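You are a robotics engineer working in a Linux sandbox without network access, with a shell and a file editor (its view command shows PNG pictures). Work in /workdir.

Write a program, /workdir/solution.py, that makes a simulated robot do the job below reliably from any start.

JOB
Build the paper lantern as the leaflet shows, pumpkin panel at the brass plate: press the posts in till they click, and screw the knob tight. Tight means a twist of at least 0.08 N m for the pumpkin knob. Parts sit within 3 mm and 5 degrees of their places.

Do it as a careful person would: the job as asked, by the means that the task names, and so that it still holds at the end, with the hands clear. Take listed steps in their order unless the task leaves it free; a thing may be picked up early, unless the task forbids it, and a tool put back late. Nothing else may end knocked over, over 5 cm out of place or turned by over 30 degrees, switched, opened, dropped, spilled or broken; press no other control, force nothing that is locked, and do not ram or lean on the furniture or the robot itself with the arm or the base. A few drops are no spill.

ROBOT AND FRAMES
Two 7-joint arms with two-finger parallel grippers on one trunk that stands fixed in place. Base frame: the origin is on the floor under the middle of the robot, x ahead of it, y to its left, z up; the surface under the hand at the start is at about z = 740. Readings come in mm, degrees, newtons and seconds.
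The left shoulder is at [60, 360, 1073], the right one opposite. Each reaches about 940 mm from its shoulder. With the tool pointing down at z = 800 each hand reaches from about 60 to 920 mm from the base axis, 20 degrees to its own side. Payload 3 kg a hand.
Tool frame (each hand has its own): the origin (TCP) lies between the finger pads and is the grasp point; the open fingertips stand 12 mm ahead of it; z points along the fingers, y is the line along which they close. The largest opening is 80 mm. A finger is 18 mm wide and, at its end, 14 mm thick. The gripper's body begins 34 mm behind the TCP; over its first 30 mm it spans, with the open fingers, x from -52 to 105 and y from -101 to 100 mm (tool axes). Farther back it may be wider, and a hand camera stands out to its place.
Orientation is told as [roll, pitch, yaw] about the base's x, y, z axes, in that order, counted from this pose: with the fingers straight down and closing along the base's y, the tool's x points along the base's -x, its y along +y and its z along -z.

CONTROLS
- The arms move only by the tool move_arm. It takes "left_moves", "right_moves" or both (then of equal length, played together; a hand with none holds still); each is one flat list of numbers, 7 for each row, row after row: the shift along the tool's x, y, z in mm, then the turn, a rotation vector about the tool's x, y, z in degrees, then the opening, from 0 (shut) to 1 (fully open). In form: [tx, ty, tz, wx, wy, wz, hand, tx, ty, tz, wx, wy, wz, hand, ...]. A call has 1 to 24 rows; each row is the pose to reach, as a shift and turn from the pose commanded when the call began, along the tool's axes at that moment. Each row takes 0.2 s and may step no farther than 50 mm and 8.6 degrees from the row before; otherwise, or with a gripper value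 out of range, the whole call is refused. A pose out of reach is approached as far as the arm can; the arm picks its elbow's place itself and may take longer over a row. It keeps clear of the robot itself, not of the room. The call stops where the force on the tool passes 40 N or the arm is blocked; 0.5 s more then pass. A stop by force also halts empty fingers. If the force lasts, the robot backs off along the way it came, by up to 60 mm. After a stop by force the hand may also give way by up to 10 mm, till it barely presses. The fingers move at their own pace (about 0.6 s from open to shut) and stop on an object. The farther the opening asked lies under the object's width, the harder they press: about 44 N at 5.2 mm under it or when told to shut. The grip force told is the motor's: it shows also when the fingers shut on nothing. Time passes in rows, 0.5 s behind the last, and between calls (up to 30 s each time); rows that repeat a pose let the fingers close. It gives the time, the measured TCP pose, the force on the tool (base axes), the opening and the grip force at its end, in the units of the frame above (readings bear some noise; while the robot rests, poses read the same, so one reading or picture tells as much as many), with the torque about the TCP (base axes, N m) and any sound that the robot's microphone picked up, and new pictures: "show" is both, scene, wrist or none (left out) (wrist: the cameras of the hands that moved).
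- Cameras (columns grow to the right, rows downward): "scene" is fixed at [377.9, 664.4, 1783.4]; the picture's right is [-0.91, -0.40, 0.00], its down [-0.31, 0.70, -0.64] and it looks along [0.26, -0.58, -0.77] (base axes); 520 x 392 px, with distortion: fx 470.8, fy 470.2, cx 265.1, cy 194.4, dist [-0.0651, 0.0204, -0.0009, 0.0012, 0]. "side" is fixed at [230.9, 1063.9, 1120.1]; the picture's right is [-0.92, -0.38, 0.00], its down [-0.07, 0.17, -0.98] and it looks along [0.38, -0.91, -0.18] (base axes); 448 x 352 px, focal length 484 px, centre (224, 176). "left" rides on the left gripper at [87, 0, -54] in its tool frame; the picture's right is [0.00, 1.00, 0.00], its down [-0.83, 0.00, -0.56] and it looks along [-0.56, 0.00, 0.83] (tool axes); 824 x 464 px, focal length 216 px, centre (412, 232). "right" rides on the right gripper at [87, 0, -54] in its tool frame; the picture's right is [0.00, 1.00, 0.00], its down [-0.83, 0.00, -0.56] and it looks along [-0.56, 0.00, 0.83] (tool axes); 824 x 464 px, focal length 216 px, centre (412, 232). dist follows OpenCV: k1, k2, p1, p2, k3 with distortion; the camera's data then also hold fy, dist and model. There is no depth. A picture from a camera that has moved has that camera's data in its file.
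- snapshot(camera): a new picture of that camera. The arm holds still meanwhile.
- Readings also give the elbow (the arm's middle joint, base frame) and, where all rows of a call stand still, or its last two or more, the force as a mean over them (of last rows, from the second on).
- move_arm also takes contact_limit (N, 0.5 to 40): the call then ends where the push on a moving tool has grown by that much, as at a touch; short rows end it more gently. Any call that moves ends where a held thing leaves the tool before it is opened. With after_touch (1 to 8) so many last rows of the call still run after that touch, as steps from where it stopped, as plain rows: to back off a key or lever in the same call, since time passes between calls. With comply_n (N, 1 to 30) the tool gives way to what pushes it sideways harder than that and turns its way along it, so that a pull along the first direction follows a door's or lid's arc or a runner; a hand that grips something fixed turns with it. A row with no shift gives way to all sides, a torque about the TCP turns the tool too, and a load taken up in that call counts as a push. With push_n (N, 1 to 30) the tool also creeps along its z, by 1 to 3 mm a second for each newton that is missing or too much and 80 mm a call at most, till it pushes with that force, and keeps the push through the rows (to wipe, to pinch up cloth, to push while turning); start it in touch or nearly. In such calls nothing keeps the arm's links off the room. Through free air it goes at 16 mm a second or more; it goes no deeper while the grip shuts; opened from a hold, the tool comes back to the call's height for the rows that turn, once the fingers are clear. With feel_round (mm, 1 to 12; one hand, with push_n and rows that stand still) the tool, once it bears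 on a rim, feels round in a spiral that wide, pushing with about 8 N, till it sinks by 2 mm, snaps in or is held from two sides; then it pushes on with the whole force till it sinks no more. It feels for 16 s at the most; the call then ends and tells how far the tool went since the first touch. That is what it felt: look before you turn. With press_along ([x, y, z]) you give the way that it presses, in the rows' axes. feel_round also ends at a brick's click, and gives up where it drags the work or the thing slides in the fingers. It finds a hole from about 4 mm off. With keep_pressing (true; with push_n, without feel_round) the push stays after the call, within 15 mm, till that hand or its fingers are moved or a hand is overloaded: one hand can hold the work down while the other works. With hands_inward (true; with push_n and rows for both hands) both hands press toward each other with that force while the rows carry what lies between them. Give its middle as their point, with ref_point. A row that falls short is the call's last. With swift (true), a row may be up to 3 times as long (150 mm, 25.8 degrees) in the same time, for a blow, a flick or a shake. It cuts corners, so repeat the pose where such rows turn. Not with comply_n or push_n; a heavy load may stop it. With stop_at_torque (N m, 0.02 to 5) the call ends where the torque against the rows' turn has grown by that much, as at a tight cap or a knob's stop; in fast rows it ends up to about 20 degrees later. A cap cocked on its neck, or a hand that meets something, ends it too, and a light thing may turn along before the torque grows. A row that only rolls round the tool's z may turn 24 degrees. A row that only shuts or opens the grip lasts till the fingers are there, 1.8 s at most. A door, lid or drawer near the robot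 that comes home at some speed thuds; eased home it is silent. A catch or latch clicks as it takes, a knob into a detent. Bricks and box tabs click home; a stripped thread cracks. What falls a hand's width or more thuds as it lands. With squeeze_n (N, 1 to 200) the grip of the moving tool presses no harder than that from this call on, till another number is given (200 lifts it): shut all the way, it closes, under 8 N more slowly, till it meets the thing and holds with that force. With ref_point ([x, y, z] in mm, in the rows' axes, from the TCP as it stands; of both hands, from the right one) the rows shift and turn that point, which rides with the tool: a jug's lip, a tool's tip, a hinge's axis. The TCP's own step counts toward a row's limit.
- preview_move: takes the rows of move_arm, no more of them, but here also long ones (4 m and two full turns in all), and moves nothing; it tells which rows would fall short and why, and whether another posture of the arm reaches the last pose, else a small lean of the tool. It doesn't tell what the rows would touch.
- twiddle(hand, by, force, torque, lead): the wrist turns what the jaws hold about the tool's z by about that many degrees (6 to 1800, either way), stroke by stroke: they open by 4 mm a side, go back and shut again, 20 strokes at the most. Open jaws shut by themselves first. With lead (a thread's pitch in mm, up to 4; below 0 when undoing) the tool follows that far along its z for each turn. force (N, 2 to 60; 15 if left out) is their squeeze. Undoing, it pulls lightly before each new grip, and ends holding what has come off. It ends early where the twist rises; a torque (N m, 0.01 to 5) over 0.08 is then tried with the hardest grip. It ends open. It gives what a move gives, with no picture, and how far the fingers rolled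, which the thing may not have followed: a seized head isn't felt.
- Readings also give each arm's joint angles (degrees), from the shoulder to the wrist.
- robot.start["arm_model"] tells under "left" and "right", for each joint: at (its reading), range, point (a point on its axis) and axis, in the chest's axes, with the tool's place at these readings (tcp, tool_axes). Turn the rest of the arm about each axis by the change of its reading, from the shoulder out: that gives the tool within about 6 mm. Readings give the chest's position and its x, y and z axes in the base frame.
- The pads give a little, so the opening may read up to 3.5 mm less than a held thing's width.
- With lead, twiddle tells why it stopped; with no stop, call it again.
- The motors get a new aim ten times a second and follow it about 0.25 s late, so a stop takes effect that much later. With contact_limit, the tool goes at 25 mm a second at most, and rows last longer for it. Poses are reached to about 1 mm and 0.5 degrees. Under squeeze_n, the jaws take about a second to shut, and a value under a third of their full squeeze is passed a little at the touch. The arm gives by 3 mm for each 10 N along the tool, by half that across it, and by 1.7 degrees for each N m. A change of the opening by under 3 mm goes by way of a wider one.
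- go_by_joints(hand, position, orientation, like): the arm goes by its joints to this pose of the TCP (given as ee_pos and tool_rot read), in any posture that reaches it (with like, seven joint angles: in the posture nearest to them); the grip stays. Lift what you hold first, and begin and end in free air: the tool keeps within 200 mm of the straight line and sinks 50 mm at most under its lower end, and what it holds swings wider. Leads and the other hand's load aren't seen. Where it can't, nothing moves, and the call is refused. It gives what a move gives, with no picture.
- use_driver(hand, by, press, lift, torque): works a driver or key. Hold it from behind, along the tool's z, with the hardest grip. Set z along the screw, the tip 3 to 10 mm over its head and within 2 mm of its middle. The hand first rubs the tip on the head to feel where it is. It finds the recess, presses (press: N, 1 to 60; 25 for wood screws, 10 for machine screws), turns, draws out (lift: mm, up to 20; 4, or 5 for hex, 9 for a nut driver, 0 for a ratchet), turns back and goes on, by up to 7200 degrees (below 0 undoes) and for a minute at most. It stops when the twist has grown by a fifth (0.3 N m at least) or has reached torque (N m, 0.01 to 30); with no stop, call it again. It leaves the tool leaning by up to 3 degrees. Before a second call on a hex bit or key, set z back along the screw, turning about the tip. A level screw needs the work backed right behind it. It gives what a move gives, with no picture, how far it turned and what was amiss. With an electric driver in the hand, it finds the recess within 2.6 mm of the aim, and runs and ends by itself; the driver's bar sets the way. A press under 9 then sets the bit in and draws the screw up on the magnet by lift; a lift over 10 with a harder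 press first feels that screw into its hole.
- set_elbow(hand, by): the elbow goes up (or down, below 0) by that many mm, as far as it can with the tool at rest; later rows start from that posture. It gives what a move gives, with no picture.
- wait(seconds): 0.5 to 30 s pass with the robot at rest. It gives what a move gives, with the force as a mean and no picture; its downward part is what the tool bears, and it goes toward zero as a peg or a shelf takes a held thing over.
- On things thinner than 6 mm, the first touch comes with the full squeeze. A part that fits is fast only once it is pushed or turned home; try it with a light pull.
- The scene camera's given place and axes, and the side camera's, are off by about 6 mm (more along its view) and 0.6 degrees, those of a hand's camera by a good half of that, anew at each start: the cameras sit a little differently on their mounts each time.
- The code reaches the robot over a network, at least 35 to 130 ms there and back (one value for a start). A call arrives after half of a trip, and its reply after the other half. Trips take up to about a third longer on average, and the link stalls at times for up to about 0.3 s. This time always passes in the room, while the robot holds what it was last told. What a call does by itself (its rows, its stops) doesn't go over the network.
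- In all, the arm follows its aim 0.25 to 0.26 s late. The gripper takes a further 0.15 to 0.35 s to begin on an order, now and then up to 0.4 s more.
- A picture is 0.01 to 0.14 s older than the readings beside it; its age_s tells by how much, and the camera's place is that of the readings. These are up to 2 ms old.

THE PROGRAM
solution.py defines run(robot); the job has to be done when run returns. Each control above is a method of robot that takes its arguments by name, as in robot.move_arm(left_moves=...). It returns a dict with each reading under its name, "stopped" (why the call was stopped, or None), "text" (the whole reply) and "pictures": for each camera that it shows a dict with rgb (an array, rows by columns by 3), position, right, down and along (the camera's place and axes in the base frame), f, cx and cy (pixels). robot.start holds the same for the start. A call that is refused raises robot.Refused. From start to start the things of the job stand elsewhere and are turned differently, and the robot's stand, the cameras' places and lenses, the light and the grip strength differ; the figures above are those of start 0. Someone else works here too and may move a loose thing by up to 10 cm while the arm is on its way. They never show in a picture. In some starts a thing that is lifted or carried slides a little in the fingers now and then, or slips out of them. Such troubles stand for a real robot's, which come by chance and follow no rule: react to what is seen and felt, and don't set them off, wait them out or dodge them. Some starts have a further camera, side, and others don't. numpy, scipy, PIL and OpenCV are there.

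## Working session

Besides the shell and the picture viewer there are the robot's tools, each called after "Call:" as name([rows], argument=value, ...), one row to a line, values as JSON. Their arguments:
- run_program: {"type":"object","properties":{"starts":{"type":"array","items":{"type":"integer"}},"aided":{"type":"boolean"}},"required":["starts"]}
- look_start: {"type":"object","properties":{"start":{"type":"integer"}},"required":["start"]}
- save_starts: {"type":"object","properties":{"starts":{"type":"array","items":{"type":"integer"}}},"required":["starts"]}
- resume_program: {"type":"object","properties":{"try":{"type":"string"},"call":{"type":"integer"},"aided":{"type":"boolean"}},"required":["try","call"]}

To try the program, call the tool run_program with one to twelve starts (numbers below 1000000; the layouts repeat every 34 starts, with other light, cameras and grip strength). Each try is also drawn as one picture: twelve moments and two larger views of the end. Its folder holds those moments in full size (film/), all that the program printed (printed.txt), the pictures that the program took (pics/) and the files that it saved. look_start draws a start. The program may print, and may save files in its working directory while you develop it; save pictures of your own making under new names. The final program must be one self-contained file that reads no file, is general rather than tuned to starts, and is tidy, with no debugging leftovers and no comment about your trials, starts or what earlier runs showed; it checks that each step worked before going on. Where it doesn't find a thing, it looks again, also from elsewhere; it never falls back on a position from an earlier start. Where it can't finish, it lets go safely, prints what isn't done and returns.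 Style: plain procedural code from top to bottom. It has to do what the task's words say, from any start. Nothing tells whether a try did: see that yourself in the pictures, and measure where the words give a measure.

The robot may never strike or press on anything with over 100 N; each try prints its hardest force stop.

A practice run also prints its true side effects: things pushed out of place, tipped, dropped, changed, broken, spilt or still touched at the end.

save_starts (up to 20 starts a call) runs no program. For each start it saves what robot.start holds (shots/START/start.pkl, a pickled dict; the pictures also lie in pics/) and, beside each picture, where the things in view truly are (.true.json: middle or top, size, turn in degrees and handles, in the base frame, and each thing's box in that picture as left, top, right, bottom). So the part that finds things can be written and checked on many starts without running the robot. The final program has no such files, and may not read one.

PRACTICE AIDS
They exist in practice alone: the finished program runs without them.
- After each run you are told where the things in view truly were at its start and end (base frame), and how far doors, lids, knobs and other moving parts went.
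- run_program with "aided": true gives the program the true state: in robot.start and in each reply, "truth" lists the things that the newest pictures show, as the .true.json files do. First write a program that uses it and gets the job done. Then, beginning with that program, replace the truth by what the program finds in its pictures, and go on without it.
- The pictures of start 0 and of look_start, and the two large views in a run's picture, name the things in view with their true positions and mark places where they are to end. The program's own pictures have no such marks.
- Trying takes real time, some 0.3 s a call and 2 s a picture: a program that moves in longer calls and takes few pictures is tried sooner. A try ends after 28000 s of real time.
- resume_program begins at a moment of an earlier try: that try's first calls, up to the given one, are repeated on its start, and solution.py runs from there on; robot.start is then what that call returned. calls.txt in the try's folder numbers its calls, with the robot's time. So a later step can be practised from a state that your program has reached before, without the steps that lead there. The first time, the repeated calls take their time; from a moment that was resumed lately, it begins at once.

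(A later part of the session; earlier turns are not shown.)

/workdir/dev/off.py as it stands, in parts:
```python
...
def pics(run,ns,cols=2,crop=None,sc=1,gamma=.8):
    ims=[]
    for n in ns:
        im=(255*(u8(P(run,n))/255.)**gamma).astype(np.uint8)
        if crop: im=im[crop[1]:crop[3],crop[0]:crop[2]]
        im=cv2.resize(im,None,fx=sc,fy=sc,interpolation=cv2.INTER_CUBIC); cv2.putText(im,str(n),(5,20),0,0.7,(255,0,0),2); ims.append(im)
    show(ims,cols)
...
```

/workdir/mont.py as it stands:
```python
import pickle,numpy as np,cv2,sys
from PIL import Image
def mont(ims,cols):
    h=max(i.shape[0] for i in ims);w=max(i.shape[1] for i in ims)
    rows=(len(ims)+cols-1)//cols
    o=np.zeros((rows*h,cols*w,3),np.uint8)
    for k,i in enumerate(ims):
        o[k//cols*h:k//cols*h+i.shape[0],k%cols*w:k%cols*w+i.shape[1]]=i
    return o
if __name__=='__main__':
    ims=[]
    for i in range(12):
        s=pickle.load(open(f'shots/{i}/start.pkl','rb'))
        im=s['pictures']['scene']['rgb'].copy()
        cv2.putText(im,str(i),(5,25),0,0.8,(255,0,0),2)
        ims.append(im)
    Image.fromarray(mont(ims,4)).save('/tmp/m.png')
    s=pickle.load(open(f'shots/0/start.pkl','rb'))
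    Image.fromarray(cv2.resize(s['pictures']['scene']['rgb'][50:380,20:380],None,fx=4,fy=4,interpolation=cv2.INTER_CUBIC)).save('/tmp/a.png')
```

```bash
cd /workdir; sed -n 26,200p dev/off.py; ls dev runs runs/* | head -120; cat dev/t4.py
```

```text
    return im
def show(ims,cols,f='/tmp/a.png'): Image.fromarray(mont(ims,cols)).save(f)
def fitdims(items,x0,free,reaches=(3,2,1.5,1.5),cal=None):
    """items(x)-> list of (view,shape_world,others); finite-difference on the outline points"""
    from scipy.optimize import least_squares
    x=dict(x0)
    for reach in reaches:
        marks=[]
        for k,(v,shape,others) in enumerate(items(x)):
            for p,P,n,*_ in outlines(v,shape,others):
                px=project(v,P); off,c=edges_near(v,p['colour'],px,n,reach); ok=c>12
                idx=[i for i,q in enumerate(shape) if q is p][0]
                # express P as blend of two vertices
                V=p['points']; order=cv2.convexHull(project(v,V).astype(np.float32),returnPoints=False)[:,0]
                A=V[order];B=np.roll(A,-1,0); d=B-A
                t=np.clip(((P[:,None]-A)*d).sum(2)/((d*d).sum(1)+1e-9),0,1); e=np.linalg.norm(A+t[...,None]*d-P[:,None],axis=2); j=e.argmin(1)
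                marks.append((k,idx,order[j][ok],np.roll(order,-1)[j][ok],t[np.arange(len(j)),j][ok][:,None],n[ok],(px+n*off[:,None])[ok]))
        def res(val):
            y=dict(x);y.update(zip(free,val)); it=items(y); o=[]
            for k,idx,a,b,t,n,q in marks:
                V=it[k][1][idx]['points']; o.append(((project(it[k][0],V[a]*(1-t)+V[b]*t)-q)*n).sum(1))
            o.append([(y[k]-x0[k])*0.03 for k in free])
            return np.concatenate(o)
        r=least_squares(res,[x[k] for k in free],loss='cauchy',f_scale=reach*.25,diff_step=None,x_scale=1,max_nfev=8); x.update(zip(free,r.x))
    items(x)
    print('n',len(r.fun),'med',np.median(abs(r.fun)).round(3),'inl',(abs(r.fun)<.6).mean().round(2),{k:round(float(x[k]),2) for k in free})
    return x
import json
def SV(i,h):
    s=pickle.load(open(f'/workdir/shots/{i}/start.pkl','rb'))
    v=make_view(h,s['pictures'][h],tool_of(s,h),80)
    v['truth']=json.load(open(f'/workdir/shots/{i}/pics/000_{h}.true.json'))['things']
    return v
def u8(v): return np.clip(v['rgb'],0,255).astype(np.uint8)
def maskpic(v):
    o=np.full(v['rgb'].shape,128,np.uint8)
    for k,c in (('mat',(100,170,140)),('dark',(0,0,0)),('white',(255,255,255)),('brass',(255,255,0)),('orange',(255,128,0)),('red',(255,0,0)),('green',(0,255,0)),('purple',(160,0,255))): o[v['masks'][k]]=c
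    return o
import glob
def _f(x):
    if isinstance(x, np.ndarray) and x.shape == (4, 4): return f"<{x[0,3]:.1f} {x[1,3]:.1f} {x[2,3]:.1f}|" + " ".join(f"{v:.1f}" for v in turn_of(x)) + ">"
    if isinstance(x, (float, np.floating)): return f"{x:.2f}"
    if isinstance(x, (list, tuple)): return "[" + " ".join(_f(v) for v in x) + "]"
    return str(x)
def note(*a): print(*[_f(x) for x in a])
def raw(run,n): return pickle.load(open(glob.glob(f'/workdir/runs/{run:03d}_*')[0]+f'/p{n}.pkl','rb'))
def P(run,n,state=False):
    p=raw(run,n); p['rgb']=cv2.imdecode(p['rgb'],1); r=p['reading']; h=p['hand']
    v=make_view(h,p,tool_of(r,h),r[h+'_width']); v['truth']=p['truth']; v['reading']=r; v['n']=n
    if state: things.clear(); things.update(p['things']); mounts.update(p['mounts'])
    return v
def pics(run,ns,cols=2,crop=None,sc=1,gamma=.8):
    ims=[]
    for n in ns:
        im=(255*(u8(P(run,n))/255.)**gamma).astype(np.uint8)
        if crop: im=im[crop[1]:crop[3],crop[0]:crop[2]]
        im=cv2.resize(im,None,fx=sc,fy=sc,interpolation=cv2.INTER_CUBIC); cv2.putText(im,str(n),(5,20),0,0.7,(255,0,0),2); ims.append(im)
    show(ims,cols)
ff=_f
dev:
cal0.pkl
e1.py
e2.py
e3.py
e4.py
e5.py
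e6.py
e7.py
e8.py
e9.py
fit0.py
lib0.py
lib1.py
m1.py
m2.py
m3.py
off.py
t1.py
t2.py
t3.py
t4.py
t5.py
v.py
wrap.py
z.py

runs:
003_start0
004_start0
005_start0
006_start0
007_start0
008_start0
009_start0
010_start0
011_start0
012_start0
013_start1

runs/003_start0:
calls.txt
film
film.png
foot0.pkl
foot1.pkl
foot2.pkl
knob0.pkl
knob1.pkl
leaf0.pkl
leaf1.pkl
leaf2.pkl
leaf3.pkl
panel0.pkl
panel1.pkl
pics
post0.pkl
post1.pkl
post2.pkl
post3.pkl
printed.txt
roof0.pkl
roof1.pkl
solution.py
tea0.pkl
tea1.pkl

runs/004_start0:
cal_left0.pkl
cal_left1.pkl
cal_left2.pkl
cal_left3.pkl
cal_left4.pkl
cal_left5.pkl
cal_left6.pkl
cal_left7.pkl
cal_right0.pkl
cal_right1.pkl
cal_right2.pkl
cal_right3.pkl
cal_right4.pkl
cal_right5.pkl
cal_right6.pkl
cal_right7.pkl
calls.txt
film
film.png
leafa.pkl
leafb.pkl
leafc.pkl
pics
printed.txt
shutL.pkl
shutR.pkl
solution.py

runs/005_start0:
after.pkl
calls.txt
film
film.png
foot.pkl
over0.pkl
over1.pkl
pg0.pkl
pg1.pkl
pg2.pkl
pics
printed.txt
ringgrip.pkl
side0.pkl
side1.pkl
side2.pkl
solution.py

runs/006_start0:
acor0.pkl
acor1.pkl
acor2.pkl
acor3.pkl
from off import *
import time
def panel(c): return [piece(PANEL_POINTS,c)]+HOLDER
K={'pumpkin lantern':(panel('orange'),[0],746,'left'),'leaf lantern':(panel('green'),[0],746,'left'),'acorn':(panel('red'),[0],746,'right'),'bat':(panel('purple'),[0],746,'right'),
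 'post':(POST,[0],748,'left'),'foot':(FOOT,range(-45,45,15),746,'right'),'roof':(ROOF,range(-40,50,10),746,'right'),'knob':(KNOB,[0],746,'right'),'tea':(TEA_LIGHT,[0],744,'right'),'leaflet':(LEAFLET,[0],740,'right')}
for i in map(int,sys.argv[1:]):
    V={h:SV(i,h) for h in ('left','right')}; oth=[]; line=f'{i:2d}'
    for n,(sh,yaws,z,h) in K.items():
        v=V[h]; t0=time.time()
        f=search(v,sh,oth,upright(720 if n!='leaflet' else 930,0,z),(240,540) if n!='leaflet' else (90,300),yaws)
        T=[t['centre'] for t in v['truth'] if n in t['name']]
        keep=[]
        for s,M in f:
            if all(apart(M,k[1])>35 for k in keep): keep.append((s,M))
        m=4 if n=='post' else 1
        if not keep: line+=f' | {n[:4]} none'; continue
        e=[min([np.linalg.norm(M[:2,3]-c[:2]) for c in T]+[999]) for s,M in keep[:m]]
        line+=f' | {n[:4]} {keep[min(m,len(keep))-1][0]:.2f}/{keep[m][0] if len(keep)>m else 0:.2f} e{max(e):.0f} {time.time()-t0:.1f}s'
        if n=='leaflet': line+=str(keep[0][1][:2,3])
        if n=='foot': line+=f' y{yaw_of(keep[0][1]):.0f}'
        for s,M in keep[:m]:
            if s>.45: oth+=placed(sh,M)
    print(line,flush=True)
```

View /workdir/start0/pics/000_scene.png

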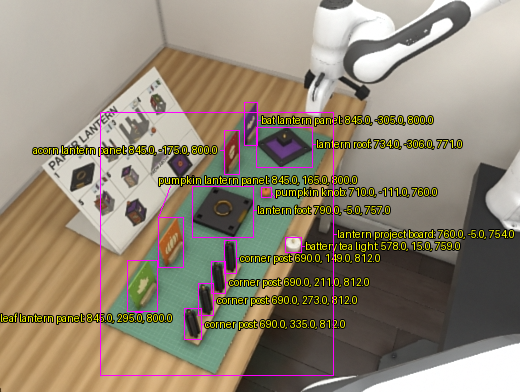

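```bash
cd /workdir; grep -v "candidate" runs/013_start1/printed.txt | cut -c1-220 | sed -n 1,170p
```

```text
      TRUE p0 battery tea light (638.0, -48.0, 764.0) -21.0 0
      TRUE p0 pumpkin lantern panel (795.0, 215.0, 800.0) -90.0 0
      TRUE p0 bat lantern panel (795.0, -255.0, 800.0) -90.0 0
      TRUE p0 leaf lantern panel (795.0, 345.0, 800.0) -90.0 0
      TRUE p0 acorn lantern panel (795.0, -125.0, 800.0) -90.0 0
      TRUE p0 lantern roof (645.0, -333.0, 771.0) -8.0 0
      TRUE p0 corner post (640.0, 385.0, 812.0) -90.0 0
      TRUE p0 corner post (640.0, 323.0, 812.0) -90.0 0
      TRUE p0 corner post (640.0, 261.0, 812.0) -90.0 0
      TRUE p0 corner post (640.0, 199.0, 812.0) -90.0 0
      TRUE p0 pumpkin knob (664.0, -152.0, 760.0) 140.0 0
      TRUE p2 lantern foot (740.0, 45.0, 757.0) -90.0 0
29s c17 p7 calibrate right <739.9 44.8 746.0|0.0 0.0 -0.3> 0.85 [0.95 0.83 0.90 0.70 0.88] <-1.6 0.4 1.7|-0.2 -0.4 -0.2>
      >> left hand out of reach, approached as far as the arm can: row 9 (row 9: joint 7 at its end (1 is at the shoulder); short by 4.0 mm and 7.0 degrees)
52s c29 p12 calibrate left <740.0 44.6 746.0|0.0 0.0 -0.0> 0.87 [0.86 0.91 0.99 0.92 0.66] <1.1 -4.3 -7.6|-0.2 -0.0 0.2>
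61s c33 p14 mat [712.00 47.00] [804.00 300.00] 90.00
61s c33 p14 leaflet <909.0 -11.5 740.0|0.0 0.0 0.0> [0.59 0.50 0.53 0.62 0.40]
61s c33 p14 spot <682.0 73.0 746.0|0.0 0.0 0.0>
61s c33 p14 plan foot right 0 [739.97  44.62 775.4    0.     0.    -0.02] 0 0 9.00
98s c36 p15 measure foot <740.1 45.0 746.0|0.0 0.0 -0.3> 0.87 0.74
104s c39 p16 measure foot <740.0 44.8 746.0|0.0 0.0 -0.3> 0.96 0.80
106s c41 p17 measure foot <739.7 44.4 746.0|0.0 0.0 -0.3> 0.83 0.80
108s c42 p17 closed foot 46.80 <-0.6 -0.5 -0.1|-0.1 -0.0 -0.2>
      TRUE p18 lantern foot (681.0, 73.0, 757.0) -90.0 0
115s c46 p18 measure foot <681.0 72.6 746.0|0.0 0.0 0.2> 0.96 0.74
115s c46 p18 plan post 1 left 0 [643.29 201.04 852.    -0.02  -0.09  -0.04] 0 0 5.00
122s c49 p19 measure post 1 <640.3 198.6 748.0|-0.0 -0.1 -0.1> 0.94 0.98
124s c51 p20 measure post 1 <640.6 198.5 748.0|-0.1 -0.1 -0.3> 0.95 0.98
127s c53 p21 measure post 1 <640.2 198.6 748.0|-0.1 -0.1 -0.5> 0.87 0.94
129s c54 p21 closed post 1 17.60 <0.9 -0.2 0.3|0.1 -0.0 0.2>
      TRUE p22 corner post (728.0, 25.0, 856.0) -90.0 0
134s c57 p22 held post 1 <-0.1 0.0 -0.1|0.0 -0.0 -0.0> 0.88 <-2.2 -0.0 0.3|0.0 1.9 -0.0> 0.94
134s c57 p22 measure foot <680.7 72.9 746.0|0.0 0.0 0.4> 0.80 0.77
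      TRUE p23 corner post (728.0, 26.0, 836.0) -90.0 0
135s c59 p23 held post 1 <-0.0 0.0 0.0|0.0 -0.0 -0.0> 0.84 <-2.1 0.0 0.3|0.0 2.4 -0.0> 0.93
135s c59 p23 measure foot <681.1 72.9 746.0|0.0 0.0 0.4> 0.82 0.77
      >> heard: snap
142s c62 p23 lowered post 1 0.01 <-0.3 -0.1 -0.0|0.1 -0.1 -0.0> [-2.5  0.7 12.9] [0.05 0.07 0.04] heard: snap
      TRUE p24 corner post (728.0, 26.0, 816.0) -90.0 0
148s c66 p24 measure foot <681.3 72.3 746.0|0.0 0.0 0.4> 0.90 0.77
148s c66 p24 sits post 1 <0.7 -0.3 -0.3|-0.1 0.1 -0.3> 1.00 [0.94]
148s c66 p24 plan post 2 left 0 [641.73 260.06 852.     0.01  -0.06  -1.03] 0 0 5.00
150s c68 p25 measure post 2 <640.8 260.5 748.0|-0.1 -0.1 -0.3> 0.95 0.96
152s c70 p26 measure post 2 <640.4 260.7 748.0|-0.1 -0.1 -0.1> 0.95 0.96
154s c72 p27 measure post 2 <640.1 260.6 748.0|-0.1 -0.1 -0.3> 0.86 0.95
157s c73 p27 closed post 2 18.00 <0.1 -0.6 -0.1|0.4 -0.1 0.2>
      TRUE p28 corner post (728.0, 118.0, 858.0) -89.0 0
161s c76 p28 held post 2 <-0.1 -0.0 -0.2|0.1 -0.0 -0.0> 0.84 <-1.1 -0.0 -0.2|0.0 0.7 -0.0> 0.84
161s c76 p28 measure foot <681.0 73.2 746.0|0.0 0.0 0.5> 0.93 0.89
      TRUE p29 corner post (728.0, 120.0, 837.0) -89.0 0
163s c78 p29 held post 2 <-0.1 0.0 -0.1|0.0 -0.0 -0.0> 0.88 <-2.2 -0.0 0.3|0.0 2.5 -0.0> 0.89
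163s c78 p29 measure foot <680.8 72.9 746.0|0.0 0.0 0.5> 0.89 0.88
      >> heard: snap
170s c81 p29 lowered post 2 0.32 <-0.6 -0.4 -0.3|0.1 -0.2 -0.1> [-3.3  0.5 13.4] [ 0.    0.12 -0.01] heard: snap
      TRUE p30 corner post (728.0, 120.0, 816.0) -89.0 0
176s c85 p30 measure foot <681.3 72.6 746.0|0.0 0.0 0.4> 0.91 0.81
176s c85 p30 sits post 2 <0.6 0.5 -0.3|0.0 0.0 0.3> 1.00 [1.]
176s c85 p30 plan post 3 left 0 [642.37 322.42 852.    -0.01  -0.09  -0.84] 0 0 5.00
179s c87 p31 measure post 3 <640.7 322.6 748.0|-0.1 -0.1 -0.1> 0.95 1.00
182s c89 p32 measure post 3 <640.8 322.7 748.0|-0.1 -0.1 -0.1> 0.94 0.96
184s c91 p33 measure post 3 <640.3 322.7 748.0|-0.1 -0.1 -0.3> 0.89 0.96
187s c92 p33 closed post 3 17.90 <1.1 -0.1 -1.2|-0.2 -0.1 0.3>
      TRUE p34 corner post (635.0, 28.0, 831.0) -90.0 0
192s c95 p34 held post 3 <-0.1 -0.0 -0.2|0.0 -0.0 -0.0> 0.35 <-0.6 0.0 -0.1|0.0 0.6 0.0> 0.35
192s c95 p34 measure foot <681.0 72.7 746.0|0.0 0.0 0.4> 0.94 0.85
      >> heard: snap
      TRUE p35 corner post (634.0, 26.0, 816.0) -90.0 0
193s c97 p35 held post 3 <-0.0 0.0 -0.0|-0.0 -0.0 0.0> 0.33 <-0.8 0.0 -1.1|0.0 0.5 0.0> 0.33
193s c97 p35 measure foot <681.3 72.7 746.0|0.0 0.0 0.6> 0.95 0.73
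197s c99 p35 lowered post 3 21.38 <0.7 -0.5 -21.4|-0.2 -0.1 0.1> [-0.6 -0.5 -1.9] [-0.12  0.06  0.  ] 
      TRUE p36 corner post (634.0, 27.0, 836.0) -89.0 3
      TRUE p36 corner post (727.0, 122.0, 830.0) -89.0 3
      TRUE p36 corner post (728.0, 28.0, 832.0) -89.0 3
      TRUE p36 lantern foot (678.0, 73.0, 774.0) -89.0 3
199s c102 p36 held post 3 <0.0 -0.1 -0.0|0.0 0.0 -0.0> 0.17 <0.9 -0.1 -0.0|0.0 1.3 -0.0> 0.30
199s c102 p36 measure foot <686.6 76.4 746.0|0.0 0.0 1.4> 0.36 0.50
      TRUE p37 corner post (640.0, 385.0, 812.0) -90.0 0
      TRUE p37 corner post (427.0, 379.0, 995.0) -90.0 4
      TRUE p37 corner post (521.0, 473.0, 986.0) -90.0 4
      TRUE p37 corner post (521.0, 379.0, 988.0) -90.0 4
      TRUE p37 lantern foot (470.0, 425.0, 931.0) -90.0 4
      TRUE p40 corner post (556.0, 230.0, 971.0) -90.0 5
      TRUE p40 corner post (650.0, 325.0, 961.0) -90.0 5
      TRUE p40 corner post (650.0, 231.0, 964.0) -90.0 5
      TRUE p40 lantern foot (598.0, 276.0, 908.0) -90.0 5
      TRUE p41 corner post (680.0, 388.0, 952.0) -180.0 5
      TRUE p41 corner post (775.0, 295.0, 941.0) -179.0 5
      TRUE p41 corner post (681.0, 294.0, 943.0) -180.0 5
      TRUE p41 lantern foot (726.0, 347.0, 888.0) -180.0 5
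      TRUE p42 corner post (425.0, 378.0, 993.0) -90.0 7
      TRUE p42 corner post (518.0, 472.0, 979.0) -90.0 7
      TRUE p42 corner post (518.0, 378.0, 982.0) -90.0 7
      TRUE p42 lantern foot (465.0, 423.0, 927.0) -90.0 7
      TRUE p43 corner post (640.0, 385.0, 812.0) -90.0 0
      >> the right forearm leant on something, up to 85 N
      >> hardest press of base, trunk or arm so far: 40 N
      >> stopped in row 3 (right hand): the arm was blocked; the commanded pose is now the measured one
      TRUE p44 lantern foot (464.0, 424.0, 928.0) -90.0 7
      >> hardest press of base, trunk or arm so far: 40 N
      >> the right forearm leant on something, up to 35 N
      >> hardest press of base, trunk or arm so far: 40 N
      >> stopped in row 16 (right hand): the arm was blocked (forearm on something outside); the commanded pose is now the measured one
      >> hardest press of base, trunk or arm so far: 40 N
      TRUE p46 corner post (773.0, 226.0, 954.0) -90.0 7
      TRUE p46 corner post (866.0, 320.0, 939.0) -90.0 8
      TRUE p46 corner post (866.0, 226.0, 942.0) -90.0 8
      TRUE p46 lantern foot (812.0, 271.0, 888.0) -90.0 8
      >> the right forearm leant on something, up to 38 N
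      >> hardest press of base, trunk or arm so far: 40 N
      >> stopped in row 3 (right hand): the arm was blocked; the commanded pose is now the measured one
      >> hardest press of base, trunk or arm so far: 40 N
      >> left hand out of reach, approached as far as the arm can: row 1 (row 1: joint 7 at its end (1 is at the shoulder); short by 4.0 mm and 7.0 degrees)
      >> hardest press of base, trunk or arm so far: 40 N
      TRUE p47 corner post (731.0, 194.0, 954.0) 50.0 8
      TRUE p47 corner post (600.0, 182.0, 939.0) 51.0 8
      TRUE p47 corner post (660.0, 254.0, 941.0) 50.0 8
      TRUE p47 lantern foot (672.0, 184.0, 888.0) 50.0 8
      >> the right forearm leant on something, up to 12 N
      >> hardest press of base, trunk or arm so far: 40 N
      >> stopped in row 3 (right hand): the arm was blocked; the commanded pose is now the measured one
      >> the right forearm leant on something, up to 16 N
      >> hardest press of base, trunk or arm so far: 40 N
      TRUE p48 corner post (556.0, 92.0, 953.0) -30.0 8
      TRUE p48 corner post (521.0, 219.0, 937.0) -29.0 8
      TRUE p48 corner post (602.0, 172.0, 939.0) -29.0 8
      TRUE p48 lantern foot (535.0, 147.0, 887.0) -29.0 8
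      >> the right forearm leant on something, up to 52 N
      >> hardest press of base, trunk or arm so far: 49 N
      >> stopped in row 2 (right hand): the arm was blocked (forearm on something outside); the commanded pose is now the measured one
      >> hardest press of base, trunk or arm so far: 49 N
      TRUE p49 corner post (494.0, 305.0, 951.0) -150.0 9
      TRUE p49 corner post (621.0, 272.0, 935.0) -149.0 9
      TRUE p49 corner post (540.0, 224.0, 937.0) -150.0 9
      TRUE p49 lantern foot (552.0, 295.0, 885.0) -149.0 9
Stopped: the foot is not to be found
      >> hardest press of base, trunk or arm so far: 49 N
      >> the right forearm leant on something, up to 23 N
      >> hardest press of base, trunk or arm so far: 49 N
      >> stopped in row 3 (right hand): the arm was blocked; the commanded pose is now the measured one
real 668 cpu 174 calls 139
```

```bash
cd /workdir/dev; cat > /tmp/x.py <<'E'
from off import *
pics(13,[21,22,28,34],cols=2,crop=(250,60,580,464),sc=2)
E
cp /tmp/x.py x.py; python x.py
```

```text
(no output)
```

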